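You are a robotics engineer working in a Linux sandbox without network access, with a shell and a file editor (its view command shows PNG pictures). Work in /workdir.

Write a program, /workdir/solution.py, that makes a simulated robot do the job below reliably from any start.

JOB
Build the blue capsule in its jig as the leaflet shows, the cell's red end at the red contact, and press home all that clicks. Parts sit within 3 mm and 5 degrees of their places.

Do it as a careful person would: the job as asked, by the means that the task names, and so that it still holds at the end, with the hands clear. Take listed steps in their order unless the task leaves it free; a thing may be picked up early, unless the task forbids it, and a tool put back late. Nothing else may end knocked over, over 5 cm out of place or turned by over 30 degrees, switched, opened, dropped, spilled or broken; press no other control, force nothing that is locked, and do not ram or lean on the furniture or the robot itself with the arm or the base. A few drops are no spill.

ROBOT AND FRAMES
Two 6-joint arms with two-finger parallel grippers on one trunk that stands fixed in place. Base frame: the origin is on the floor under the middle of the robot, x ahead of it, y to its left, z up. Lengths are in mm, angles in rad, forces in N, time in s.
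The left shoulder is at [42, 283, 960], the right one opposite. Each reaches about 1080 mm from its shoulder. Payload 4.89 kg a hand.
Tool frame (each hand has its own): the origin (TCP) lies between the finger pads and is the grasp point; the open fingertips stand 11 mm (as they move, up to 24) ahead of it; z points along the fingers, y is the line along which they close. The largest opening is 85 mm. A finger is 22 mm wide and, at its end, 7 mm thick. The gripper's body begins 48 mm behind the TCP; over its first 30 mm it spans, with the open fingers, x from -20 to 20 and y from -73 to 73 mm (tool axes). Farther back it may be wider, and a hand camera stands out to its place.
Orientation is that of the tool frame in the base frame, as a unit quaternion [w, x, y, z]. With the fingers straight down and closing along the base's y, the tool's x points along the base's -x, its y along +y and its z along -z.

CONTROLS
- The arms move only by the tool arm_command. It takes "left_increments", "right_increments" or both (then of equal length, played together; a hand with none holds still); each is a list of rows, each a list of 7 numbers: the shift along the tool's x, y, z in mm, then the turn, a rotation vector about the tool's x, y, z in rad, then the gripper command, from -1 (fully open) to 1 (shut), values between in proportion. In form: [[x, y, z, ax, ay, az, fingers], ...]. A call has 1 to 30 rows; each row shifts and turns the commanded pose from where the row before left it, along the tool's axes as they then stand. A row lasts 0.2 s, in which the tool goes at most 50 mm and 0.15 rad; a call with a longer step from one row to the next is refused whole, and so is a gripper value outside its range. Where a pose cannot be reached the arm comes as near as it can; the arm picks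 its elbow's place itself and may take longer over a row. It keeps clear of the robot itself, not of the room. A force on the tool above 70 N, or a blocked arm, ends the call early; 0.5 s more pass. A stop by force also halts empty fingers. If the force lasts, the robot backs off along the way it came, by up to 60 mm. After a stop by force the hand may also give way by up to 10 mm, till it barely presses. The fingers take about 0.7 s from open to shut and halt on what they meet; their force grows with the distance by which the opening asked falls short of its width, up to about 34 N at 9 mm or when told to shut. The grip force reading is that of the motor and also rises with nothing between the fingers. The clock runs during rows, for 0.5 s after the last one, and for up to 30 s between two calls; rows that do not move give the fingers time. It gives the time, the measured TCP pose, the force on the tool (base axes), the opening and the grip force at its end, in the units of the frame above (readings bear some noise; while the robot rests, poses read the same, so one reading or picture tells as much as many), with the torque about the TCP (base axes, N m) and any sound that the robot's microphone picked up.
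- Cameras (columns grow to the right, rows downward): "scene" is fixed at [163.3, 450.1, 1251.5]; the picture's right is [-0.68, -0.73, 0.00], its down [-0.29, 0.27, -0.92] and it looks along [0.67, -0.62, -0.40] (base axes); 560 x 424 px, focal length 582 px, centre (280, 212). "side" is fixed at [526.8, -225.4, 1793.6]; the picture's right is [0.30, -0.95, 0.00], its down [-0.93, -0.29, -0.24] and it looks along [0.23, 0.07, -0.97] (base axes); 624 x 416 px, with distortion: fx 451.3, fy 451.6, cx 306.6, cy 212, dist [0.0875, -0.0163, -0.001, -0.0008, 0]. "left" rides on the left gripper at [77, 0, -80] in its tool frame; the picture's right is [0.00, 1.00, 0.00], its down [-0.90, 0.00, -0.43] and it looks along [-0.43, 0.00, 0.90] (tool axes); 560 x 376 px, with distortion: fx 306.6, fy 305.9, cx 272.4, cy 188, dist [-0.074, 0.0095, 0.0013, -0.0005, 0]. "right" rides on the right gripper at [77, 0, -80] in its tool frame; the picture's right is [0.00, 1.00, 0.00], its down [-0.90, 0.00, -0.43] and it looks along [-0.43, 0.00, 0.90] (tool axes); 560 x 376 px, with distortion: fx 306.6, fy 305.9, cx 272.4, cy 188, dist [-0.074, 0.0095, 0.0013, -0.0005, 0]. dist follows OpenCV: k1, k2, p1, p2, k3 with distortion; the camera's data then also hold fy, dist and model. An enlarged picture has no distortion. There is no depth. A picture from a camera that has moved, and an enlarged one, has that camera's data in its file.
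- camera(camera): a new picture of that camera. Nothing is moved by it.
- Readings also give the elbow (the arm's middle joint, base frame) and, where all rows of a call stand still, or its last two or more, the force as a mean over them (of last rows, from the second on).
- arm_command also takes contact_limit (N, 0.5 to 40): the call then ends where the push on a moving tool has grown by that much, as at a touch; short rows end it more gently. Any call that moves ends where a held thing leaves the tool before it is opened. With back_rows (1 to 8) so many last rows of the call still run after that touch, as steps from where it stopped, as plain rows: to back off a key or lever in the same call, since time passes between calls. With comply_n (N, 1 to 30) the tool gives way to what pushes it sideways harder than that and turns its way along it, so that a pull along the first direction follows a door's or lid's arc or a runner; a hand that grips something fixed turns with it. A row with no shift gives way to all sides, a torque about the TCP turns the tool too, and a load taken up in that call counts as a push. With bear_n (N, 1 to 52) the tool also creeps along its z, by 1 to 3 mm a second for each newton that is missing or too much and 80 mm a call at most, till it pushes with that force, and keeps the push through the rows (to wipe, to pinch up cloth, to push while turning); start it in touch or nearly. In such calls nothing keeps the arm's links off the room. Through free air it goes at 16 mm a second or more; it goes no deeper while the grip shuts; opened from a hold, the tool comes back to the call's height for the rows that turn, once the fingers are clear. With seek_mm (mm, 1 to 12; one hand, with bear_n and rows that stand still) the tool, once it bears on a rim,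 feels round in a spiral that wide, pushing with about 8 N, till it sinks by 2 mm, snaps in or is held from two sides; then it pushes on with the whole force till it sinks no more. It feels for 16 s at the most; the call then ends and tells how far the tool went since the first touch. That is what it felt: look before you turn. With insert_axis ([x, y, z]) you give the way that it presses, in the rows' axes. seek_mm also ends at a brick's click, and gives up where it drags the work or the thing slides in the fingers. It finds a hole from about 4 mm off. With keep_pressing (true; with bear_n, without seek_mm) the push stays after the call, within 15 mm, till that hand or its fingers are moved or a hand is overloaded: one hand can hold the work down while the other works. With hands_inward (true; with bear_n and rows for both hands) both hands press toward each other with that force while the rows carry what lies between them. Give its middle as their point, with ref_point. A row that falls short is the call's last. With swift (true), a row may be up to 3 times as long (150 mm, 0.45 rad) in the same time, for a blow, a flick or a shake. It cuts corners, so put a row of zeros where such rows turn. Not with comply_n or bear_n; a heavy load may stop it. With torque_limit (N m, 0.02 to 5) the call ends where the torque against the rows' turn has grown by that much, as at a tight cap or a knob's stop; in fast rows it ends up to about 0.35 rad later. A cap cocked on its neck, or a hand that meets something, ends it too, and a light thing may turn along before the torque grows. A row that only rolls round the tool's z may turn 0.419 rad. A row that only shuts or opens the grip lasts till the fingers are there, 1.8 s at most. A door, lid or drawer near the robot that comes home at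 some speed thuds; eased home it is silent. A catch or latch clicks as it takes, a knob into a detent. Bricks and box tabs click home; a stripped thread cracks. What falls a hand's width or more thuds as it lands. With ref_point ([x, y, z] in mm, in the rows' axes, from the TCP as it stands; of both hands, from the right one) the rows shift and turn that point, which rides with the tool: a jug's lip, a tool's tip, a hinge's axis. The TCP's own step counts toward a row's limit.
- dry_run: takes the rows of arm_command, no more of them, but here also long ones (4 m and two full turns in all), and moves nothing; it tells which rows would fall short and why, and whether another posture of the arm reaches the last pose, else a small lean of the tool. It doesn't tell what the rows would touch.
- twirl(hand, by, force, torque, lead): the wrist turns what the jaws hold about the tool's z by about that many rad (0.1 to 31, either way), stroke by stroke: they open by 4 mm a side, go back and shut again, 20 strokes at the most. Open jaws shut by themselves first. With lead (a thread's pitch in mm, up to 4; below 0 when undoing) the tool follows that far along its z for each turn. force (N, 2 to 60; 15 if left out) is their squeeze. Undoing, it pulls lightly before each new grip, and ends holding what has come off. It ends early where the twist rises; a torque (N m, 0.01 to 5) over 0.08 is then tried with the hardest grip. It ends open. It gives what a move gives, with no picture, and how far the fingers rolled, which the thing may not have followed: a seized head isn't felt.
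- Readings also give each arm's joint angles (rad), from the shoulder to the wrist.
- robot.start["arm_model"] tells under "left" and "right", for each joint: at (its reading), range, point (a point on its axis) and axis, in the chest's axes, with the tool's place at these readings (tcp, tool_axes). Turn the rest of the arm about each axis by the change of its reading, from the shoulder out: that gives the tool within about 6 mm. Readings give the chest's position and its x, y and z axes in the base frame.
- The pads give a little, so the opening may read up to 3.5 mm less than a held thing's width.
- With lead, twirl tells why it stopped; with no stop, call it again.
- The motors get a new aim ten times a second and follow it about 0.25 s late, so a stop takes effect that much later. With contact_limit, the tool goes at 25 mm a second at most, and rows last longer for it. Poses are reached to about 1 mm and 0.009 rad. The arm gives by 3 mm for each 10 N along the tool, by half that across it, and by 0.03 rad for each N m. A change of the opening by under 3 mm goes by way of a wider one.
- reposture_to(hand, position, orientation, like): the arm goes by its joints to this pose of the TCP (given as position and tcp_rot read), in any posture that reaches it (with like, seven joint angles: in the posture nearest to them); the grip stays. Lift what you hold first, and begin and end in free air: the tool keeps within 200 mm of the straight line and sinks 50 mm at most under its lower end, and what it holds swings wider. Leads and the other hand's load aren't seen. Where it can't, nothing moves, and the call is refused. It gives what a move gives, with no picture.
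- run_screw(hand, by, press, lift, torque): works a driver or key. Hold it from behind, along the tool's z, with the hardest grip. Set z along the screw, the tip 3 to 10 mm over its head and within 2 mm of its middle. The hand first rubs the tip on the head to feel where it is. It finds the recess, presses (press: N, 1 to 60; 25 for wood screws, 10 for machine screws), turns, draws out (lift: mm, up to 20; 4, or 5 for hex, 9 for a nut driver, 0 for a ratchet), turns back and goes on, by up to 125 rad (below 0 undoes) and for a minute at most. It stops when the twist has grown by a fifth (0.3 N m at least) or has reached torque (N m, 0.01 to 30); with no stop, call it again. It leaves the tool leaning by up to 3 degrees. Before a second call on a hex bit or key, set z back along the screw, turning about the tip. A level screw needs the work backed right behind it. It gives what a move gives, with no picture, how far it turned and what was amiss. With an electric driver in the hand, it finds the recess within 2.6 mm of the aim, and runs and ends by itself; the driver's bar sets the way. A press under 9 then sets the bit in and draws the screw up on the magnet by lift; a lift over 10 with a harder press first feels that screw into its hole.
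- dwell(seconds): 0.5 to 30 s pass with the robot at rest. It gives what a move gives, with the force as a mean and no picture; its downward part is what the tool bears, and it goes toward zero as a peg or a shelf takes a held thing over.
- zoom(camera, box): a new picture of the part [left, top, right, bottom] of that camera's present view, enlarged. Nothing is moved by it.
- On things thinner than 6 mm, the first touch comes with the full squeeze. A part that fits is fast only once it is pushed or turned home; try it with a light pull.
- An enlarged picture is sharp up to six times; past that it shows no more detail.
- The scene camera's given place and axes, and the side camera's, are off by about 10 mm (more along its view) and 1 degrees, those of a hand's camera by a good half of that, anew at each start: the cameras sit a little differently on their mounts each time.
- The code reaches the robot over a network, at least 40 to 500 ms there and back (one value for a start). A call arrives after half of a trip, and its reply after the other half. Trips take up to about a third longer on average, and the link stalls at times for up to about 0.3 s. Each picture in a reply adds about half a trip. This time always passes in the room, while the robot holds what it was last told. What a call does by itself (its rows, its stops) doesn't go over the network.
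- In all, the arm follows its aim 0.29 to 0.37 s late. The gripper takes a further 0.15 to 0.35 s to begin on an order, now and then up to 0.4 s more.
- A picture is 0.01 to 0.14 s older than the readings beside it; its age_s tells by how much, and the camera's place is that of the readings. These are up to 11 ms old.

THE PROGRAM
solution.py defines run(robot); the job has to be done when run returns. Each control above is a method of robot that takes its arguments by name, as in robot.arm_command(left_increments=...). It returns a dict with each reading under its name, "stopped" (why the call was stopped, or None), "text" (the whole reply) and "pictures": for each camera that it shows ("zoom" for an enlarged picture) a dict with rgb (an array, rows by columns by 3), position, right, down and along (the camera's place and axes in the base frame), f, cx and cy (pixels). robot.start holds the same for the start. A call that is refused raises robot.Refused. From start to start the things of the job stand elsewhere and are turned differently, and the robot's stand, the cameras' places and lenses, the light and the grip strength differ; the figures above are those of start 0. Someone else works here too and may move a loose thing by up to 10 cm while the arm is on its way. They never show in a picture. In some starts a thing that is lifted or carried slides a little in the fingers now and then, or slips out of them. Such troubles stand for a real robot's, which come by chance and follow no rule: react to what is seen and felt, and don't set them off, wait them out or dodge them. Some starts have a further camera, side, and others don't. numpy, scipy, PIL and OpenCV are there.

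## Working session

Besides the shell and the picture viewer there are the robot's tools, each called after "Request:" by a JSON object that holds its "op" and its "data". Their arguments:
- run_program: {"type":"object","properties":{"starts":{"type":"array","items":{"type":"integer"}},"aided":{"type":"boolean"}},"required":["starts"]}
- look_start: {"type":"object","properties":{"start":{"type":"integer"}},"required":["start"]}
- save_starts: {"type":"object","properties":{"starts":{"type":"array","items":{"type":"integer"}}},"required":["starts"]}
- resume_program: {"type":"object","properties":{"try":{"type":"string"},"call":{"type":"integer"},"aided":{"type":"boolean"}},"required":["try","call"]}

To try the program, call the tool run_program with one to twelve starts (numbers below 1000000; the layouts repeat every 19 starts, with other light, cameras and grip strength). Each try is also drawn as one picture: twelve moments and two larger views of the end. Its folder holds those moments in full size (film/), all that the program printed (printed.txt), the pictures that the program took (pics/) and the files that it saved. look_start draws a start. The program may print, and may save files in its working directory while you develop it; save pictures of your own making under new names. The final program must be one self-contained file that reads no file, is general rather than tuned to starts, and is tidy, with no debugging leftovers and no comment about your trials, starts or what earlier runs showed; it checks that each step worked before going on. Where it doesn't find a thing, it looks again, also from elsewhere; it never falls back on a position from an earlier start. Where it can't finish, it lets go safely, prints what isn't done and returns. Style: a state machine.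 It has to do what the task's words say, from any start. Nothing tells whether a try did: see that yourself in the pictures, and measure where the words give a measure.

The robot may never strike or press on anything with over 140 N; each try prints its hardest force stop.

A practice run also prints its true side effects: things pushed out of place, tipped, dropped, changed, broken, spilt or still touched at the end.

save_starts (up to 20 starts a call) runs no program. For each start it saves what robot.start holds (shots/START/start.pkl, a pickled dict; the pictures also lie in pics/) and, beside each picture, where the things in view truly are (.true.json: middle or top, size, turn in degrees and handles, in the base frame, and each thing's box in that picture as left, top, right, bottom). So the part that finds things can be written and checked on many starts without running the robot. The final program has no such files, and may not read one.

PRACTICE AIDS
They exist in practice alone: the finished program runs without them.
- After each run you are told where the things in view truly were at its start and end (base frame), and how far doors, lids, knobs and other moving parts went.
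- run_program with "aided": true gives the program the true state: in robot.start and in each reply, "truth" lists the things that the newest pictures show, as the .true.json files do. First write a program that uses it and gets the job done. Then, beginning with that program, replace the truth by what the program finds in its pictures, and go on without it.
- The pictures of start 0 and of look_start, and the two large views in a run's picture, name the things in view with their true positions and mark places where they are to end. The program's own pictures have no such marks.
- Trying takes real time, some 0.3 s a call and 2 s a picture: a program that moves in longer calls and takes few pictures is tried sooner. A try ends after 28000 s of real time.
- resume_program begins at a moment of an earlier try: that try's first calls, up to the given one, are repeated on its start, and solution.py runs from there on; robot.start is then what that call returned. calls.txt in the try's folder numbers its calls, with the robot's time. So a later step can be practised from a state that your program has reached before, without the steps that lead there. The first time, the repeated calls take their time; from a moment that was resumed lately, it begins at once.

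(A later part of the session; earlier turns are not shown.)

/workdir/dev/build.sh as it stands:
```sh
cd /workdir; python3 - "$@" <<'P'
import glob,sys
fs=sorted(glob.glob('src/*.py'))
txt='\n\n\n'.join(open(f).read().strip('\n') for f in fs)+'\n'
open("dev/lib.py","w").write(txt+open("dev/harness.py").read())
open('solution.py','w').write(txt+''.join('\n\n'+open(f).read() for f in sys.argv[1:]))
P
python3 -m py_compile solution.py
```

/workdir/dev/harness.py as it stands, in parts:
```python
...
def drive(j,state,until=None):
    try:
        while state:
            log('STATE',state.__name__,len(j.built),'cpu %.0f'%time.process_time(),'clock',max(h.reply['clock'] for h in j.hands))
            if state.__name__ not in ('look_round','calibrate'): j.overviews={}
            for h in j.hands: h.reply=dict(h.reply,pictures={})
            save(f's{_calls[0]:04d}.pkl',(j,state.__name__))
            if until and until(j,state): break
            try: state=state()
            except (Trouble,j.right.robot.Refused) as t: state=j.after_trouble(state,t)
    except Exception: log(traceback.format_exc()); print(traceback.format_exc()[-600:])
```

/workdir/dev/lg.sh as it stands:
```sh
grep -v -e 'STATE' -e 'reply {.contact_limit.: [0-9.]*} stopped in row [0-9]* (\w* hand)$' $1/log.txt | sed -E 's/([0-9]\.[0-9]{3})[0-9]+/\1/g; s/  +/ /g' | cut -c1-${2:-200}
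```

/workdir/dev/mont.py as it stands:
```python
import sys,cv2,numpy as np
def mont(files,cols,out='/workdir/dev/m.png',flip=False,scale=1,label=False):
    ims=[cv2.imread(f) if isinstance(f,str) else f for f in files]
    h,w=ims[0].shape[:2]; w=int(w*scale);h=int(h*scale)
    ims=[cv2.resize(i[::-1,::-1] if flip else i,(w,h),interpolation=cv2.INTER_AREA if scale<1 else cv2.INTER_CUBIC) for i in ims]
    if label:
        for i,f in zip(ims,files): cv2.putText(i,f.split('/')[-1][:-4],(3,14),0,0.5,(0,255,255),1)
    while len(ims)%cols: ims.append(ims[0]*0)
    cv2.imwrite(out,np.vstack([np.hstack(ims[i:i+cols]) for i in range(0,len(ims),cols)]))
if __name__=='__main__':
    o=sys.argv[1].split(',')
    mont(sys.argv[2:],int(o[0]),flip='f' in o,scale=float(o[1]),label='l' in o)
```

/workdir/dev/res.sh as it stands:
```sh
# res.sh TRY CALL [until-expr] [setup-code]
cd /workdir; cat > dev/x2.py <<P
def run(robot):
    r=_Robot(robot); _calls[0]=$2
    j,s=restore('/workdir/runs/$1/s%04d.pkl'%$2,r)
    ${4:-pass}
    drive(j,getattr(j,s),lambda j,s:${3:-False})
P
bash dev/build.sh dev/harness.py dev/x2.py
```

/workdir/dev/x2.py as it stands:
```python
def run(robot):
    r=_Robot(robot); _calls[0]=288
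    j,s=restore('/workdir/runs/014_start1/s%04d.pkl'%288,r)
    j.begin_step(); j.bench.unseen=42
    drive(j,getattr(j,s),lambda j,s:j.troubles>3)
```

Request:
{"op": "resume_program", "data": {"try": "014_start1", "call": 288}}

```text
start 1: the program ran to its end; ended at 539 s after 1 calls; force stops 0; side effects: none; picture: runs/017_start1/film.png
truly, at the start (base frame, mm): rubber buffer middle [820.0, 296.0, 758.0], turned -39.0 degrees; rubber buffer middle [694.0, 57.0, 758.0], turned -89.0 degrees; brass sensor middle [775.0, 289.0, 757.0], turned -112.0 degrees; drying cartridge middle [800.0, 38.0, 758.0], turned -95.0 degrees; logger board middle [624.0, -292.0, 765.0], turned -172.0 degrees; green cell middle [892.0, 56.0, 749.0], turned -111.0 degrees; radio module middle [922.0, -28.0, 748.0], turned -120.0 degrees; beeper module middle [928.0, -176.0, 748.0], turned -76.0 degrees; upper shell middle [914.0, -421.0, 753.0], turned -167.0 degrees; push pin middle [706.0, -63.0, 751.0], turned 147.0 degrees; push pin middle [716.0, -460.0, 751.0], turned -176.0 degrees; rubber bung middle [925.0, -233.0, 747.0], turned 73.0 degrees; kitting block middle [691.0, -332.0, 749.0], turned -82.0 degrees; kitting block middle [787.0, 172.0, 749.0], turned -89.0 degrees; lower shell middle [808.0, -95.0, 771.0], turned -90.0 degrees
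truly, at the end (base frame, mm): rubber buffer middle [808.0, -21.0, 769.0], turned -179.0 degrees; rubber buffer middle [808.0, -169.0, 769.0], turned -19.0 degrees; brass sensor middle [808.0, -124.0, 768.0], turned 164.0 degrees; drying cartridge middle [808.0, -148.0, 769.0], turned -78.0 degrees; logger board middle [808.0, -73.0, 782.0], turned -90.0 degrees; green cell middle [808.0, -72.0, 763.0], turned -90.0 degrees; radio module middle [922.0, -28.0, 748.0], turned -120.0 degrees; beeper module middle [928.0, -176.0, 748.0], turned -76.0 degrees; upper shell middle [914.0, -421.0, 753.0], turned -167.0 degrees; push pin middle [706.0, -63.0, 751.0], turned 147.0 degrees; push pin middle [716.0, -460.0, 751.0], turned -176.0 degrees; rubber bung middle [925.0, -233.0, 747.0], turned 73.0 degrees; lower shell middle [808.0, -96.0, 771.0], turned -90.0 degrees; kitting block middle [787.0, 172.0, 749.0], turned -89.0 degrees; capsule leaflet middle [1095.0, -107.0, 873.0], turned -85.0 degrees; kitting block middle [691.0, -332.0, 749.0], turned -82.0 degrees
~~~~^^^^^^^^^^^^^^^
  File "solution.py", line 1102, in fly
    if self.follow(poses[1:] + poses[-1:], opening):
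       ~~~~~~~~~~~^^^^^^^^^^^^^^^^^^^^^^^^^^^^^^^^^
  File "solution.py", line 1079, in follow
    self.note(self.robot.arm_command(**{self.name + "_increments": rows}, **options))
    ~~~~~~~~~^^^^^^^^^^^^^^^^^^^^^^^^^^^^^^^^^^^^^^^^^^^^^^^^^^^^^^^^^^^^^^^^^^^^^^^^
  File "solution.py", line 992, in note
    self.clicks += len(re.findall("snap|click", " ".join(re.findall("heard:.*", reply.get("text", "")))))
    ^^^^^^^^^^^
AttributeError: 'Fitter' object has no attribute 'clicks'
```

```bash
cd /workdir; bash dev/lg.sh $(ls -d runs/* | tail -1) | head -130
```

```text
[289] Traceback (most recent call last):
 File "solution.py", line 2207, in drive
 try: state=state()
 ~~~~~^^
 File "solution.py", line 1902, in locate
 hand.other.park()
 ~~~~~~~~~~~~~~~^^
 File "solution.py", line 1256, in park
 self.travel(self.compose(self.home[:3, 3], *np.clip(self.angles(self.aim)[3], -2, 2) * Z))
 ~~~~~~~~~~~^^^^^^^^^^^^^^^^^^^^^^^^^^^^^^^^^^^^^^^^^^^^^^^^^^^^^^^^^^^^^^^^^^^^^^^^^^^^^^^
 File "solution.py", line 1252, in travel
 self.fly(rows, opening)
 ~~~~~~~~^^^^^^^^^^^^^^^
 File "solution.py", line 1102, in fly
 if self.follow(poses[1:] + poses[-1:], opening):
 ~~~~~~~~~~~^^^^^^^^^^^^^^^^^^^^^^^^^^^^^^^^^
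 File "solution.py", line 1079, in follow
 self.note(self.robot.arm_command(**{self.name + "_increments": rows}, **options))
 ~~~~~~~~~^^^^^^^^^^^^^^^^^^^^^^^^^^^^^^^^^^^^^^^^^^^^^^^^^^^^^^^^^^^^^^^^^^^^^^^^
 File "solution.py", line 992, in note
 self.clicks += len(re.findall("snap|click", " ".join(re.findall("heard:.*", reply.get("text", "")))))
 ^^^^^^^^^^^
AttributeError: 'Fitter' object has no attribute 'clicks'
```

```bash
cd /workdir && bash dev/res.sh 014_start1 288 "j.troubles>3" "j.begin_step(); j.bench.unseen=42; Arm.clicks=0"; python3 -m pyflakes solution.py 2>&1 | head; sed -i 's/print(traceback.format_exc()\[-600:\])/print("CRASH")/' dev/harness.py
```

```text
python3.13: No module named pyflakes
```

Request:
{"op": "resume_program", "data": {"try": "014_start1", "call": 288}}

```text
start 1: the program ran to its end; ended at 1054 s after 250 calls; force stops 0; side effects: none; picture: runs/018_start1/film.png
truly, at the start (base frame, mm): rubber buffer middle [820.0, 296.0, 758.0], turned -39.0 degrees; rubber buffer middle [694.0, 57.0, 758.0], turned -89.0 degrees; brass sensor middle [775.0, 289.0, 757.0], turned -112.0 degrees; drying cartridge middle [800.0, 38.0, 758.0], turned -95.0 degrees; logger board middle [624.0, -292.0, 765.0], turned -172.0 degrees; green cell middle [892.0, 56.0, 749.0], turned -111.0 degrees; radio module middle [922.0, -28.0, 748.0], turned -120.0 degrees; beeper module middle [928.0, -176.0, 748.0], turned -76.0 degrees; upper shell middle [914.0, -421.0, 753.0], turned -167.0 degrees; push pin middle [706.0, -63.0, 751.0], turned 147.0 degrees; push pin middle [716.0, -460.0, 751.0], turned -176.0 degrees; rubber bung middle [925.0, -233.0, 747.0], turned 73.0 degrees; kitting block middle [691.0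, -332.0, 749.0], turned -82.0 degrees; kitting block middle [787.0, 172.0, 749.0], turned -89.0 degrees; lower shell middle [808.0, -95.0, 771.0], turned -90.0 degrees
truly, at the end (base frame, mm): rubber buffer middle [809.0, -21.0, 769.0], turned -179.0 degrees; rubber buffer middle [809.0, -169.0, 769.0], turned -19.0 degrees; brass sensor middle [808.0, -124.0, 768.0], turned 164.0 degrees; drying cartridge middle [808.0, -148.0, 769.0], turned -78.0 degrees; logger board middle [808.0, -72.0, 782.0], turned -90.0 degrees; radio module middle [809.0, -74.0, 786.0], turned -90.0 degrees; beeper module middle [811.0, -98.0, 785.0], turned -90.0 degrees; upper shell middle [808.0, -95.0, 787.0], turned -90.0 degrees; push pin middle [808.0, -21.0, 798.0], turned 147.0 degrees; push pin middle [808.0, -169.0, 798.0], turned -148.0 degrees; rubber bung middle [808.0, -95.0, 802.0], turned 77.0 degrees; kitting block middle [691.0, -332.0, 749.0], turned -82.0 degrees
align: the beeper module does not lie still in the fingers
pick: the radio module is no longer where it was
press_home: the right arm finds no clear way
```

```bash
cd /workdir; bash dev/lg.sh $(ls -d runs/* | tail -1) | head -130
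```

```text
[295] located beeper module [ 928.4 -177.1 739.8] yaw -7.8 tilt 0.5 0.88 moved [ 0.09 -0.15 -0.61]
[295] plan 4.50 right tilt 0.46 tip [-2.9 -0.78 8.9 ] 
[297] hover support 0.95
[300] took 14.00 13.94
[304] searched 0.62 (([-1.07, -0.2 , 1.04]), (0.668))
[304] in hand 0.67 0.67 (([-0.35, -0.3 , -0.01]), (0.009))
[304] legs [-1.53 -1.51 -1.51 -1.51 -1.51 -1.5 -1.5 -1.44 -1.19 -1. -1.03 -0.8 -0.39 -0.5 -1.05 -1.45 -1.55 -1.56 -1.56 -1.54]
[309] board 0.70 (([0.08, 0.07, 0.01]), (0.001))
[309] anchor 0.66 [ 0.17 -0.02]
[309] anchor 0.75 [0.23 0.01]
[309] in hand 0.86 0.86 (([ 0.06, 0.22, -0.18]), (0.108))
[312] board 0.66 (([-0.03, 0.07, 0.02]), (0.000))
[312] anchor 0.63 [ 0.19 -0.01]
[312] anchor 0.73 [ 0.29 -0.01]
[312] in hand 0.85 0.85 (([0.21, 0.31, 0.11]), (0.176))
[315] board 0.72 (([ 0.12, -0.15, -0. ]), (0.000))
[315] anchor 0.72 [ 0.11 -0. ]
[315] anchor 0.73 [0.2 0.05]
[315] in hand 0.87 0.87 (([-0.1 , -0.18, 0.1 ]), (0.064))
[316] TROUBLE the beeper module does not lie still in the fingers
[323] board 0.69 (([-0.16, 0.16, -0.01]), (0.000))
[323] anchor 0.73 [ 0.07 -0.04]
[323] anchor 0.66 [ 0.1 -0.01]
[323] in hand 0.88 0.88 (([-0.04, 0.11, -0.21]), (0.124))
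[326] board 0.69 (([ 0.07, -0.03, -0.01]), (0.000))
[326] anchor 0.68 [ 0.01 -0.02]
[326] anchor 0.71 [0.02 0.01]
[326] in hand 0.86 0.86 (([ 0.17, 0.11, -0.08]), (0.085))
[329] board 0.71 (([ 0.07, 0.04, -0.01]), (0.001))
[329] anchor 0.73 [ 0.04 -0.01]
[329] anchor 0.68 [0.07 0.03]
[329] in hand 0.87 0.87 (([-0.07, -0.32, 0.06]), (0.009))
[332] lower 5 [0.57 0.39 5.66] F [-0.1 0.9 1.1]
[333] lower 10 [0.4 0.19 5.35] F [-0.1 -0.4 0.9]
[336] lower 5 [0.4 0.36 5.45] F [-1.9 0.6 0.4]
[337] lower 10 [0.46 0.38 4.96] F [-0.6 0.7 0.8]
[340] lower 5 [0.2 0.39 5.35] F [-0.7 -0.1 0.4]
[341] lower 10 [0.3 0.32 4.66] F [-0.4 0.1 -0.2]
[344] lower 5 [0. 0.35 4.87] F [-0.6 -0.8 1.2]
[345] lower 10 [-0. 0.29 4.88] F [ 1.6 -0.3 1.2]
[348] lower 5 [0.2 0.16 5.28] F [1. 2.5 0.4]
[349] lower 10 [0.2 0.03 5.28] F [0.6 3.1 0.8]
[352] lower 5 [0.73 0.29 5.27] F [-0.4 0.2 1. ]
[353] lower 10 [0.73 0.39 5.27] F [-0.9 0.8 0.6]
[356] lower 5 [-0.27 0.69 5.47] F [ 0.6 -0.4 1. ]
[357] lower 10 [-0.04 0.68 4.98] F [0.8 0. 0.3]
[360] lower 5 [-0.26 0.01 5.27] F [0.6 3.8 0. ]
[361] lower 10 [-0.13 0.04 4.86] F [ 0.4 0.6 -0.1]
[364] lower 5 [ 0.5 -0.19 5.15] F [-0.8 4.2 1.6]
[365] lower 10 [ 0.7 -0.55 3.85] F [-2.1 1.8 -1.9]
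[366] lower 8.40 [ 0.67 -0.56 3.66] F [-1.5 1.3 1.3]
[367] reply {'contact_limit': 14} heard: snap / stopped in row 10 (right hand)
[367] lower 14 [ 0.67 -0.66 0.46] F [-0.8 0.5 1.8]
[371] seated? 0.83 (([ 0.61, -0.76, 0.25]), (0.043)) True
[378] located radio module [922.5 -28.8 739.5] yaw -119.8 tilt 0.9 0.90 moved [ 0.17 -0.54 -0.09]
[378] plan 3.52 right tilt 22.54 tip [-2.71 -0. 12.49] 
[380] hover support 0.03
[380] TROUBLE the radio module is no longer where it was
[389] located radio module [921.2 -17.6 756.2] yaw -144.7 tilt 41.4 0.07 moved [ 2.57 15.03 14.64]
[400] stock kitting block [787. 172. 749.] 0.83; kitting block [ 692. -333. 750.] 0.83; upper shell [ 915. -421. 752.] 0.95; push pin [ 717. -461. 752.] 0.87; push pin [706. -63. 752.] 0.82; rubber bu
[407] located radio module [942.7 48.3 739.5] yaw -119.4 tilt 1.0 0.87 moved [ 0.07 -0.36 0.19]
[407] plan 4.73 right tilt 33.90 tip [-4.91 0. 14.66] 
[411] hover support 0.99
[414] took 15.10 14.60
[418] board 0.82 (([ 0.15, -0.69, 0.07]), (0.013))
[418] anchor 0.93 [0.08 0.02]
[418] anchor 0.76 [-0.19 0.14]
[418] in hand 0.83 0.83 (([ 0.43, -0. , -0.46]), (0.013))
[421] lower 5 [-0.07 -0.05 2.99] F [-0.3 -0.6 -0.1]
[422] reply {'contact_limit': 10.799} heard: snap / stopped in row 9 (right hand)
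[422] lower 10.80 [-0.12 0.02 0.23] F [-0.9 -0.5 0.6]
[426] seated? 0.80 (([-0.12, 0.17, 0.65]), (0.002)) True
[433] located upper shell [ 914.7 -421.2 739.4] yaw 12.7 tilt 1.0 0.99 moved [0.02 0.05 0.48]
[433] plan 1.68 right tilt 0.98 tip [-0. -0. 5.33] 
[435] hover support 0.99
[438] took 58.00 57.50
[442] anchor 0.00 [0. 0.]
[442] anchor 0.49 [-0.49 -0.18]
[442] in hand 0.91 0.91 (([-0.32, 0.1 , 0.08]), (0.044))
[445] reply {'contact_limit': 5} heard: snap / stopped in row 9 (right hand)
[445] lower 5 [-0.51 -0.21 0.28] F [-0.9 0. 0.1]
[447] TROUBLE the right arm finds no clear way
[457] located upper shell [808.9 -96.2 773.4] yaw 90.0 tilt 0.2 0.89 moved [ 0.79 -0.12 -0.64]
[459] press 36 0.08 F [-2.1 -0.1 3.3]
[462] press 36 -0.10 F [-0.6 0. 3.9]
[464] seated? 0.89 (([ 0.28, -0.43, -0.3 ]), (0.003)) True
[470] located push pin [706.4 -63.4 740.1] yaw 23.7 tilt 0.2 0.87 moved [-0.04 -0.43 -0.86]
[470] plan 4.33 right tilt 0.15 tip [ 0. 0. 16.4] 
[472] hover support 0.98
[475] took 13.70 13.92
[479] anchor 0.95 [-0.4 -0.24]
[479] anchor 0.94 [-0.06 -0.63]
[479] searched 0.67 (([-0.06, 0.76, -0.13]), (0.019))
[479] in hand 0.65 0.65 (([-0.06, 0.75, -0.14]), (0.021))
[482] lower 5 [ 0.38 -0.05 6.25] F [-0.8 -0.1 0.7]
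[483] reply {'contact_limit': 15.0} heard: snap
[483] lower 15.00 [ 0.48 -0.15 0.75] F [-3.4 -1.2 13.8]
[487] seated? 0.53 (([-0.14, -0.6 , 1.22]), (0.027)) True
[494] located push pin [ 716.7 -460.8 740.1] yaw -13.6 tilt 1.0 0.88 moved [-0.27 0.01 -0.79]
[494] plan 4.33 right tilt 0.95 tip [ 0. 0. 16.4] 
[496] hover support 0.95
[499] took 13.90 13.92
[503] anchor 0.99 [-0.2 -0.19]
[503] anchor 0.86 [-0.09 -0.49]
[503] in hand 0.72 0.72 (([ 0.09, 0.16, -0.33]), (0.012))
[506] lower 5 [ 0.15 -0.15 6.4 ] F [-0.3 0.8 -0.6]
[507] reply {'contact_limit': 15.0} heard: snap / stopped in row 12 (right hand)
[507] lower 15.00 [0.14 0.03 0.9 ] F [-0.2 -0.5 1.3]
[508] lower 25 [ 0.33 -0.04 0.9 ] F [-1.3 -0.3 2.5]
[512] seated? 0.58 (([-0.67, -0.43, 1.52]), (0.026)) True
[519] located rubber bung [ 925.7 -234. 739.9] yaw 40.7 tilt 0.1 0.95 moved [ 0.33 -0.17 -0.55]
[519] plan 4.58 right tilt 0.07 tip [-0. 0. 8.4] 
[521] hover support 0.95
[524] took 18.60 18.94
[528] anchor 0.84 [-0.02 -0.12]
[528] anchor 0.92 [ 0.1 -0.03]
[528] in hand 0.85 0.85 (([ 0.7 , -0.18, -0.63]), (0.020))
[531] lower 5 [-0.02 -0.71 3.69] F [ 0.1 0.1 -1.2]
[532] reply {'contact_limit': 15.0} heard: snap / stopped in row 11 (right hand)
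[532] lower 15.00 [-0.02 -0.21 0.29] F [-0.8 0.1 1.6]
[536] seated? 0.66 (([-0.02, -0.2 , 0.57]), (0.003)) True
```

View /workdir/runs/018_start1/film.png

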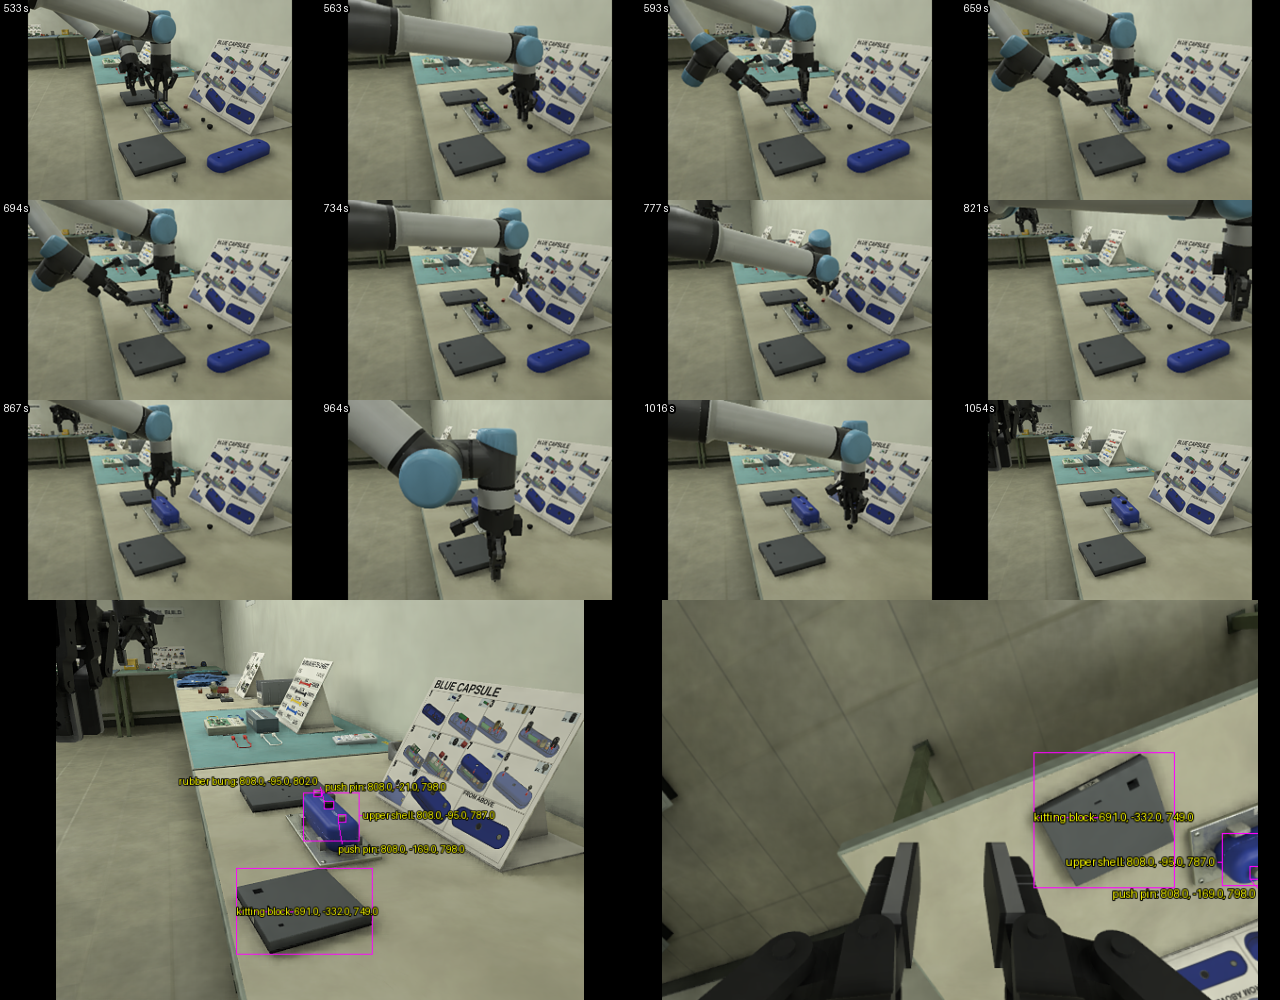

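```bash
cd /workdir/runs/018_start1; python3 ../../dev/mont.py 1,1 v0304* v0329* v0512*
```

```text
(no output)
```

View /workdir/dev/m.png

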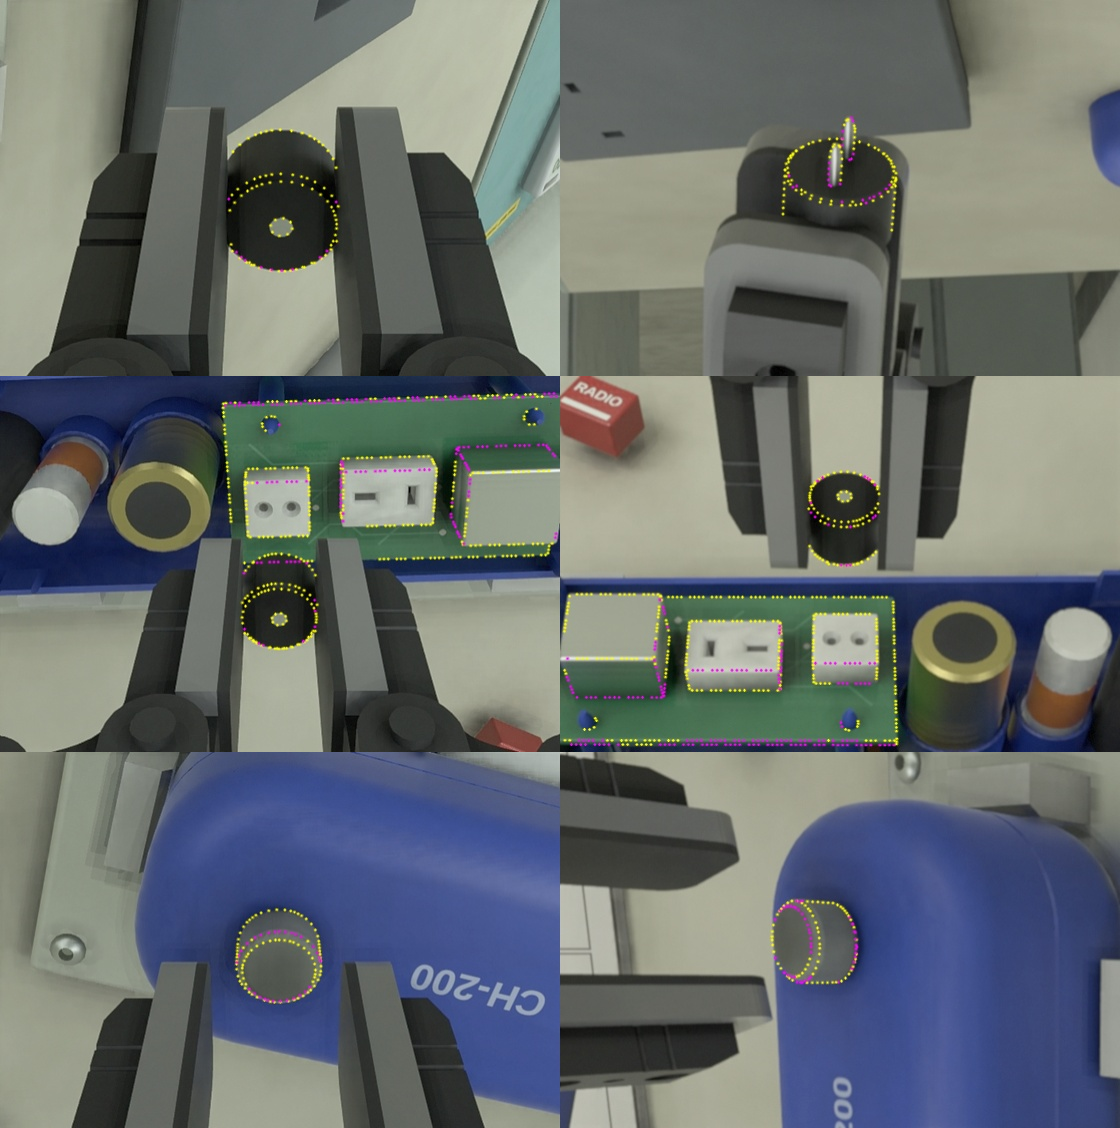

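Request:
{"op": "run_program", "data": {"starts": [0,2,5,8,11,13,15,16]}}

```text
start 0: the program ran to its end; ended at 298 s after 175 calls; force stops 0; side effects: none; picture: runs/019_start0/film.png
truly, at the start (base frame, mm): rubber buffer middle [615.0, -27.0, 758.0], turned 18.0 degrees; rubber buffer middle [715.0, 38.0, 751.0], turned -3.0 degrees; brass sensor middle [852.0, 198.0, 775.0], turned 17.0 degrees; drying cartridge middle [649.0, 29.0, 758.0], turned 145.0 degrees; logger board middle [913.0, -192.0, 747.0], turned -29.0 degrees; green cell middle [799.0, 17.0, 749.0], turned -173.0 degrees; radio module middle [713.0, -78.0, 748.0], turned -85.0 degrees; beeper module middle [645.0, -265.0, 748.0], turned 18.0 degrees; upper shell middle [969.0, -460.0, 753.0], turned -49.0 degrees; push pin middle [922.0, -129.0, 751.0], turned 17.0 degrees; push pin middle [629.0, -323.0, 751.0], turned 170.0 degrees; rubber bung middle [823.0, -457.0, 747.0], turned -17.0 degrees; kitting block middle [784.0, 145.0, 749.0], turned -93.0 degrees; kitting block middle [738.0, -390.0, 749.0], turned -90.0 degrees; lower shell middle [808.0, -145.0, 771.0], turned -90.0 degrees
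truly, at the end (base frame, mm): rubber buffer middle [615.0, -27.0, 758.0], turned 18.0 degrees; rubber buffer middle [715.0, 38.0, 751.0], turned -3.0 degrees; brass sensor middle [852.0, 198.0, 775.0], turned 17.0 degrees; drying cartridge middle [649.0, 29.0, 758.0], turned 145.0 degrees; logger board middle [913.0, -192.0, 747.0], turned -29.0 degrees; green cell middle [808.0, -122.0, 763.0], turned -90.0 degrees; radio module middle [713.0, -78.0, 748.0], turned -85.0 degrees; beeper module middle [645.0, -265.0, 748.0], turned 18.0 degrees; upper shell middle [969.0, -460.0, 753.0], turned -49.0 degrees; push pin middle [922.0, -129.0, 751.0], turned 17.0 degrees; push pin middle [629.0, -323.0, 751.0], turned 170.0 degrees; rubber bung middle [823.0, -457.0, 747.0], turned -17.0 degrees; lower shell middle [808.0, -146.0, 771.0], turned -90.0 degrees; kitting block middle [784.0, 145.0, 749.0], turned -93.0 degrees; capsule leaflet middle [1088.0, -59.0, 873.0], turned -95.0 degrees; kitting block middle [738.0, -390.0, 749.0], turned -90.0 degrees
set_down: the left arm finds no clear way
carry: the left arm was stopped: stopped in row 1 (left hand): the held thing left the tool; the commanded pose is now the measured one
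pick: the right arm finds no clear way
locate: the right arm finds no clear way
locate: the right arm finds no clear way
locate: the right arm finds no clear way
locate: the right arm finds no clear way
locate: the right arm finds no clear way
locate: the right arm finds no clear way
built 1

start 2: the program ran to its end; ended at 998 s after 501 calls; force stops 0; side effects: none; picture: runs/019_start2/film.png
truly, at the start (base frame, mm): rubber buffer middle [678.0, -43.0, 758.0], turned -123.0 degrees; rubber buffer middle [864.0, 58.0, 758.0], turned 37.0 degrees; brass sensor middle [647.0, 117.0, 757.0], turned 33.0 degrees; drying cartridge middle [905.0, -107.0, 747.0], turned 75.0 degrees; logger board middle [932.0, -199.0, 747.0], turned 89.0 degrees; green cell middle [932.0, 181.0, 749.0], turned -110.0 degrees; radio module middle [652.0, 58.0, 748.0], turned -102.0 degrees; beeper module middle [717.0, -83.0, 748.0], turned 103.0 degrees; upper shell middle [875.0, -397.0, 753.0], turned -96.0 degrees; push pin middle [702.0, -142.0, 751.0], turned 87.0 degrees; push pin middle [947.0, -273.0, 751.0], turned -107.0 degrees; rubber bung middle [700.0, -263.0, 747.0], turned -56.0 degrees; kitting block middle [738.0, -390.0, 749.0], turned -90.0 degrees; kitting block middle [784.0, 144.0, 749.0], turned -81.0 degrees; lower shell middle [808.0, -145.0, 771.0], turned -90.0 degrees
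truly, at the end (base frame, mm): rubber buffer middle [808.0, -219.0, 769.0], turned -52.0 degrees; rubber buffer middle [809.0, -71.0, 769.0], turned -43.0 degrees; brass sensor middle [808.0, -174.0, 768.0], turned 94.0 degrees; drying cartridge middle [808.0, -197.0, 769.0], turned -82.0 degrees; logger board middle [809.0, -122.0, 782.0], turned -90.0 degrees; green cell middle [808.0, -121.0, 763.0], turned -90.0 degrees; radio module middle [809.0, -124.0, 786.0], turned -90.0 degrees; beeper module middle [811.0, -148.0, 785.0], turned 90.0 degrees; upper shell middle [808.0, -145.0, 787.0], turned -90.0 degrees; push pin middle [808.0, -71.0, 798.0], turned 87.0 degrees; push pin middle [808.0, -219.0, 798.0], turned -104.0 degrees; rubber bung middle [808.0, -145.0, 802.0], turned -52.0 degrees; lower shell middle [808.0, -145.0, 771.0], turned -90.0 degrees; kitting block middle [738.0, -390.0, 749.0], turned -90.0 degrees; capsule leaflet middle [1090.0, -150.0, 873.0], turned -91.0 degrees; kitting block middle [784.0, 144.0, 749.0], turned -81.0 degrees
set_down: the left arm finds no clear way
set_down: the right arm finds no clear way
set_down: the left arm finds no clear way
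set_down: the left arm finds no clear way
locate: the left arm finds no clear way
finish: the right arm finds no clear way
finish: the right arm finds no clear way
finish: the right arm finds no clear way
finish: the right arm finds no clear way
finish: the right arm finds no clear way
finish: the right arm finds no clear way
built 12

start 5: the program ran to its end; ended at 940 s after 416 calls; force stops 0; side effects: none; picture: runs/019_start5/film.png
truly, at the start (base frame, mm): rubber buffer middle [833.0, 73.0, 776.0], turned 146.0 degrees; rubber buffer middle [838.0, -77.0, 758.0], turned 59.0 degrees; brass sensor middle [872.0, 232.0, 751.0], turned -18.0 degrees; drying cartridge middle [866.0, 36.0, 776.0], turned -115.0 degrees; logger board middle [894.0, -562.0, 747.0], turned 175.0 degrees; green cell middle [766.0, -79.0, 749.0], turned 175.0 degrees; radio module middle [754.0, -135.0, 748.0], turned 77.0 degrees; beeper module middle [793.0, -498.0, 760.0], turned -22.0 degrees; upper shell middle [1065.0, -416.0, 753.0], turned -116.0 degrees; push pin middle [781.0, -219.0, 751.0], turned -99.0 degrees; push pin middle [969.0, -377.0, 751.0], turned -19.0 degrees; rubber bung middle [773.0, -275.0, 747.0], turned 111.0 degrees; kitting block middle [828.0, -423.0, 749.0], turned -94.0 degrees; lower shell middle [908.0, -195.0, 771.0], turned -90.0 degrees
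truly, at the end (base frame, mm): rubber buffer middle [909.0, -121.0, 769.0], turned 140.0 degrees; rubber buffer middle [909.0, -269.0, 769.0], turned 128.0 degrees; brass sensor middle [909.0, -224.0, 768.0], turned -14.0 degrees; drying cartridge middle [909.0, -247.0, 769.0], turned 125.0 degrees; logger board middle [908.0, -172.0, 782.0], turned -90.0 degrees; green cell middle [908.0, -171.0, 763.0], turned -90.0 degrees; radio module middle [909.0, -174.0, 786.0], turned -91.0 degrees; beeper module middle [911.0, -198.0, 786.0], turned -90.0 degrees; upper shell middle [1065.0, -416.0, 753.0], turned -116.0 degrees; push pin middle [781.0, -219.0, 751.0], turned -99.0 degrees; push pin middle [969.0, -377.0, 751.0], turned -19.0 degrees; rubber bung middle [773.0, -275.0, 747.0], turned 111.0 degrees; kitting block middle [828.0, -423.0, 749.0], turned -94.0 degrees; lower shell middle [908.0, -195.0, 771.0], turned -90.0 degrees; steel parts dish middle [1248.0, -616.0, 761.0], turned -90.0 degrees; capsule leaflet middle [1182.0, -75.0, 873.0], turned -91.0 degrees
set_down: the right arm finds no clear way
locate: the left arm finds no clear way
insert: the beeper module does not enter its guides
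choose_grasp: there is no way to take the upper shell
choose_grasp: there is no way to take the upper shell
choose_grasp: there is no way to take the upper shell
choose_grasp: there is no way to take the upper shell
choose_grasp: there is no way to take the upper shell
choose_grasp: there is no way to take the upper shell
built 8

start 8: the program ran to its end; ended at 306 s after 169 calls; force stops 0; side effects: none; picture: runs/019_start8/film.png
truly, at the start (base frame, mm): rubber buffer middle [720.0, 165.0, 758.0], turned -119.0 degrees; rubber buffer middle [748.0, 305.0, 758.0], turned -178.0 degrees; brass sensor middle [754.0, -57.0, 757.0], turned -3.0 degrees; drying cartridge middle [786.0, 280.0, 758.0], turned -28.0 degrees; logger board middle [713.0, -145.0, 747.0], turned 36.0 degrees; green cell middle [698.0, 16.0, 749.0], turned -60.0 degrees; radio module middle [921.0, 285.0, 748.0], turned -73.0 degrees; beeper module middle [745.0, -7.0, 748.0], turned -88.0 degrees; upper shell middle [954.0, -391.0, 753.0], turned 77.0 degrees; push pin middle [1059.0, 171.0, 751.0], turned 46.0 degrees; push pin middle [994.0, -236.0, 751.0], turned -137.0 degrees; rubber bung middle [711.0, -461.0, 747.0], turned 171.0 degrees
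truly, at the end (base frame, mm): rubber buffer middle [720.0, 165.0, 758.0], turned -119.0 degrees; rubber buffer middle [748.0, 305.0, 758.0], turned -178.0 degrees; brass sensor middle [858.0, -124.0, 768.0], turned -44.0 degrees; drying cartridge middle [786.0, 280.0, 758.0], turned -28.0 degrees; logger board middle [713.0, -145.0, 747.0], turned 36.0 degrees; green cell middle [858.0, -72.0, 763.0], turned -90.0 degrees; radio module middle [921.0, 285.0, 748.0], turned -73.0 degrees; beeper module middle [745.0, -7.0, 748.0], turned -88.0 degrees; upper shell middle [954.0, -391.0, 753.0], turned 77.0 degrees; push pin middle [1059.0, 171.0, 751.0], turned 46.0 degrees; push pin middle [994.0, -236.0, 751.0], turned -137.0 degrees; rubber bung middle [711.0, -461.0, 747.0], turned 171.0 degrees; lower shell middle [858.0, -96.0, 771.0], turned -90.0 degrees; kitting block middle [788.0, -340.0, 749.0], turned -90.0 degrees; capsule leaflet middle [1155.0, -124.0, 873.0], turned -92.0 degrees; kitting block middle [871.0, 156.0, 749.0], turned -85.0 degrees
set_down: the left arm finds no clear way
locate: the right arm finds no clear way
locate: the right arm finds no clear way
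locate: the right arm finds no clear way
locate: the right arm finds no clear way
locate: the right arm finds no clear way
locate: the right arm finds no clear way
built 2

start 11: the program ran to its end; ended at 1090 s after 579 calls; force stops 0; side effects: none; picture: runs/019_start11/film.png
truly, at the start (base frame, mm): rubber buffer middle [934.0, 252.0, 776.0], turned -102.0 degrees; rubber buffer middle [663.0, 332.0, 758.0], turned 77.0 degrees; brass sensor middle [876.0, 339.0, 757.0], turned 166.0 degrees; drying cartridge middle [714.0, 19.0, 747.0], turned 88.0 degrees; logger board middle [717.0, -148.0, 751.0], turned -52.0 degrees; green cell middle [687.0, 66.0, 749.0], turned 135.0 degrees; radio module middle [847.0, 101.0, 747.0], turned 144.0 degrees; beeper module middle [641.0, -253.0, 748.0], turned -19.0 degrees; upper shell middle [916.0, -310.0, 753.0], turned -115.0 degrees; push pin middle [904.0, 17.0, 751.0], turned -107.0 degrees; push pin middle [612.0, -3.0, 751.0], turned -143.0 degrees; rubber bung middle [941.0, -150.0, 747.0], turned -103.0 degrees; kitting block middle [738.0, -290.0, 749.0], turned -90.0 degrees; kitting block middle [846.0, 203.0, 749.0], turned -86.0 degrees
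truly, at the end (base frame, mm): rubber buffer middle [808.0, -119.0, 769.0], turned 177.0 degrees; rubber buffer middle [807.0, 29.0, 769.0], turned -18.0 degrees; brass sensor middle [808.0, -74.0, 768.0], turned 79.0 degrees; drying cartridge middle [808.0, -97.0, 769.0], turned 123.0 degrees; logger board middle [808.0, -22.0, 782.0], turned -89.0 degrees; green cell middle [808.0, -21.0, 763.0], turned -90.0 degrees; radio module middle [847.0, 101.0, 747.0], turned 144.0 degrees; beeper module middle [810.0, -48.0, 785.0], turned 91.0 degrees; upper shell middle [916.0, -310.0, 753.0], turned -115.0 degrees; push pin middle [904.0, 17.0, 751.0], turned -107.0 degrees; push pin middle [612.0, -3.0, 751.0], turned -143.0 degrees; rubber bung middle [941.0, -150.0, 747.0], turned -103.0 degrees; lower shell middle [808.0, -45.0, 771.0], turned -90.0 degrees; kitting block middle [846.0, 203.0, 749.0], turned -86.0 degrees; capsule leaflet middle [1089.0, 40.0, 873.0], turned -90.0 degrees; kitting block middle [738.0, -290.0, 749.0], turned -90.0 degrees
choose_grasp: there is no way to take the drying cartridge
set_down: the left arm finds no clear way
set_down: the left arm finds no clear way
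set_down: the left arm finds no clear way
insert: the beeper module does not enter its guides
insert: the beeper module does not enter its guides
insert: the beeper module does not enter its guides
choose_grasp: there is no way to take the radio module
choose_grasp: there is no way to take the radio module
choose_grasp: there is no way to take the radio module
choose_grasp: there is no way to take the radio module
choose_grasp: there is no way to take the radio module
choose_grasp: there is no way to take the radio module
built 7

start 13: the program ran to its end; ended at 304 s after 276 calls; force stops 0; side effects: logger cell on the floor; picture: runs/019_start13/film.png
truly, at the start (base frame, mm): rubber buffer middle [802.0, 114.0, 776.0], turned 37.0 degrees; rubber buffer middle [853.0, 118.0, 776.0], turned 65.0 degrees; brass sensor middle [735.0, 58.0, 751.0], turned 115.0 degrees; drying cartridge middle [721.0, 165.0, 776.0], turned 144.0 degrees; logger board middle [752.0, -414.0, 765.0], turned -70.0 degrees; green cell middle [938.0, -88.0, 753.0], turned -21.0 degrees; radio module middle [984.0, -29.0, 748.0], turned 141.0 degrees; beeper module middle [793.0, -149.0, 748.0], turned -151.0 degrees; upper shell middle [920.0, -399.0, 753.0], turned 64.0 degrees; push pin middle [686.0, -213.0, 751.0], turned -140.0 degrees; push pin middle [800.0, -263.0, 750.0], turned 134.0 degrees; rubber bung middle [755.0, -492.0, 747.0], turned -162.0 degrees; kitting block middle [744.0, -387.0, 749.0], turned -89.0 degrees; lower shell middle [858.0, -145.0, 771.0], turned -90.0 degrees; kitting block middle [816.0, 160.0, 749.0], turned -65.0 degrees
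truly, at the end (base frame, mm): rubber buffer middle [802.0, 114.0, 776.0], turned 37.0 degrees; rubber buffer middle [853.0, 118.0, 776.0], turned 65.0 degrees; brass sensor middle [735.0, 58.0, 751.0], turned 115.0 degrees; drying cartridge middle [721.0, 165.0, 776.0], turned 144.0 degrees; logger board middle [752.0, -414.0, 765.0], turned -70.0 degrees; green cell middle [293.0, -41.0, 9.0], turned 28.0 degrees; radio module middle [984.0, -29.0, 748.0], turned 141.0 degrees; beeper module middle [793.0, -149.0, 748.0], turned -151.0 degrees; upper shell middle [920.0, -399.0, 753.0], turned 64.0 degrees; push pin middle [686.0, -213.0, 751.0], turned -140.0 degrees; push pin middle [800.0, -263.0, 750.0], turned 134.0 degrees; rubber bung middle [755.0, -492.0, 747.0], turned -162.0 degrees; kitting block middle [744.0, -387.0, 749.0], turned -89.0 degrees
Not done: cell, sensor, drying cartridge, rubber buffer, rubber buffer, logger board, beeper module, radio module, upper shell, push pin, push pin, rubber bung
built 0

start 15: the program ran to its end; ended at 628 s after 406 calls; force stops 0; side effects: none; picture: runs/019_start15/film.png
truly, at the start (base frame, mm): rubber buffer middle [626.0, -99.0, 758.0], turned 154.0 degrees; rubber buffer middle [852.0, 151.0, 758.0], turned 3.0 degrees; brass sensor middle [712.0, -274.0, 757.0], turned -164.0 degrees; drying cartridge middle [600.0, -179.0, 758.0], turned 114.0 degrees; logger board middle [790.0, -552.0, 757.0], turned 2.0 degrees; green cell middle [790.0, -94.0, 749.0], turned 143.0 degrees; radio module middle [652.0, 100.0, 748.0], turned 151.0 degrees; beeper module middle [726.0, -582.0, 748.0], turned 81.0 degrees; upper shell middle [920.0, -597.0, 753.0], turned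 87.0 degrees; push pin middle [948.0, -202.0, 751.0], turned -138.0 degrees; push pin middle [660.0, -279.0, 751.0], turned -109.0 degrees; rubber bung middle [736.0, -214.0, 748.0], turned -56.0 degrees; kitting block middle [716.0, -466.0, 749.0], turned -88.0 degrees; lower shell middle [808.0, -245.0, 771.0], turned -90.0 degrees
truly, at the end (base frame, mm): rubber buffer middle [809.0, -319.0, 769.0], turned 52.0 degrees; rubber buffer middle [809.0, -171.0, 769.0], turned -127.0 degrees; brass sensor middle [809.0, -273.0, 768.0], turned 161.0 degrees; drying cartridge middle [809.0, -297.0, 769.0], turned 18.0 degrees; logger board middle [809.0, -222.0, 782.0], turned -90.0 degrees; green cell middle [809.0, -221.0, 763.0], turned -90.0 degrees; radio module middle [652.0, 100.0, 748.0], turned 151.0 degrees; beeper module middle [726.0, -582.0, 748.0], turned 81.0 degrees; upper shell middle [920.0, -597.0, 753.0], turned 87.0 degrees; push pin middle [948.0, -202.0, 751.0], turned -138.0 degrees; push pin middle [660.0, -279.0, 751.0], turned -109.0 degrees; rubber bung middle [736.0, -214.0, 748.0], turned -56.0 degrees; kitting block middle [716.0, -466.0, 749.0], turned -88.0 degrees; lower shell middle [808.0, -245.0, 771.0], turned -90.0 degrees
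choose_grasp: there is no way to take the beeper module
choose_grasp: there is no way to take the beeper module
choose_grasp: there is no way to take the beeper module
choose_grasp: there is no way to take the beeper module
choose_grasp: there is no way to take the beeper module
choose_grasp: there is no way to take the beeper module
built 6

start 16: the program ran to its end; ended at 344 s after 267 calls; force stops 0; side effects: logger cell on the floor; picture: runs/019_start16/film.png
truly, at the start (base frame, mm): rubber buffer middle [735.0, -122.0, 758.0], turned -135.0 degrees; rubber buffer middle [1039.0, -260.0, 758.0], turned -10.0 degrees; brass sensor middle [875.0, 165.0, 757.0], turned -18.0 degrees; drying cartridge middle [819.0, 121.0, 758.0], turned 49.0 degrees; logger board middle [866.0, -434.0, 763.0], turned -178.0 degrees; green cell middle [794.0, -143.0, 749.0], turned 127.0 degrees; radio module middle [900.0, -92.0, 748.0], turned -69.0 degrees; beeper module middle [733.0, -579.0, 760.0], turned -20.0 degrees; upper shell middle [986.0, -635.0, 753.0], turned -142.0 degrees; push pin middle [763.0, -381.0, 751.0], turned -116.0 degrees; push pin middle [764.0, -245.0, 751.0], turned -155.0 degrees; rubber bung middle [937.0, -492.0, 747.0], turned 51.0 degrees; kitting block middle [792.0, -500.0, 749.0], turned -88.0 degrees; lower shell middle [908.0, -245.0, 771.0], turned -90.0 degrees; kitting block middle [888.0, 20.0, 749.0], turned -90.0 degrees
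truly, at the end (base frame, mm): rubber buffer middle [735.0, -122.0, 758.0], turned -135.0 degrees; rubber buffer middle [1039.0, -260.0, 758.0], turned -10.0 degrees; brass sensor middle [875.0, 165.0, 757.0], turned -18.0 degrees; drying cartridge middle [819.0, 121.0, 758.0], turned 49.0 degrees; logger board middle [866.0, -434.0, 763.0], turned -178.0 degrees; green cell middle [713.0, -83.0, 9.0], turned 125.0 degrees; radio module middle [900.0, -92.0, 748.0], turned -69.0 degrees; beeper module middle [733.0, -579.0, 760.0], turned -20.0 degrees; upper shell middle [986.0, -635.0, 753.0], turned -142.0 degrees; push pin middle [763.0, -381.0, 751.0], turned -116.0 degrees; push pin middle [764.0, -245.0, 751.0], turned -155.0 degrees; rubber bung middle [937.0, -492.0, 747.0], turned 51.0 degrees; kitting block middle [792.0, -500.0, 749.0], turned -88.0 degrees
set_down: the right arm finds no clear way
Not done: cell, sensor, drying cartridge, rubber buffer, rubber buffer, logger board, beeper module, radio module, upper shell, push pin, push pin, rubber bung
built 0
```

```bash
cd /workdir; sort -k2 -n dev/mem.txt | tail -2; for d in runs/019_*; do echo $d $(grep STATE $d/log.txt | tail -1) $(tail -1 $d/log.txt); done
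```

```text
17:59:41 1989 1.00 0.61 0.25 1/168 4505
17:58:11 1997 0.99 0.39 0.14 2/168 4487
runs/019_start0 [175] STATE recover 1 cpu 28 clock 297.60 [175] END 1 413040
runs/019_start11 [579] STATE recover 7 cpu 83 clock 1089.20 [579] END 7 442376
runs/019_start13 [275] STATE finish 0 cpu 62 clock 292.60 [276] END 0 321804
runs/019_start15 [406] STATE recover 6 cpu 100 clock 627.60 [406] END 6 433636
runs/019_start16 [266] STATE finish 0 cpu 56 clock 330.90 [267] END 0 305452
runs/019_start2 [501] STATE recover 12 cpu 58 clock 998.40 [501] END 12 433980
runs/019_start5 [416] STATE recover 8 cpu 54 clock 939.50 [416] END 8 464760
runs/019_start8 [169] STATE recover 2 cpu 28 clock 305.90 [169] END 2 417756
```

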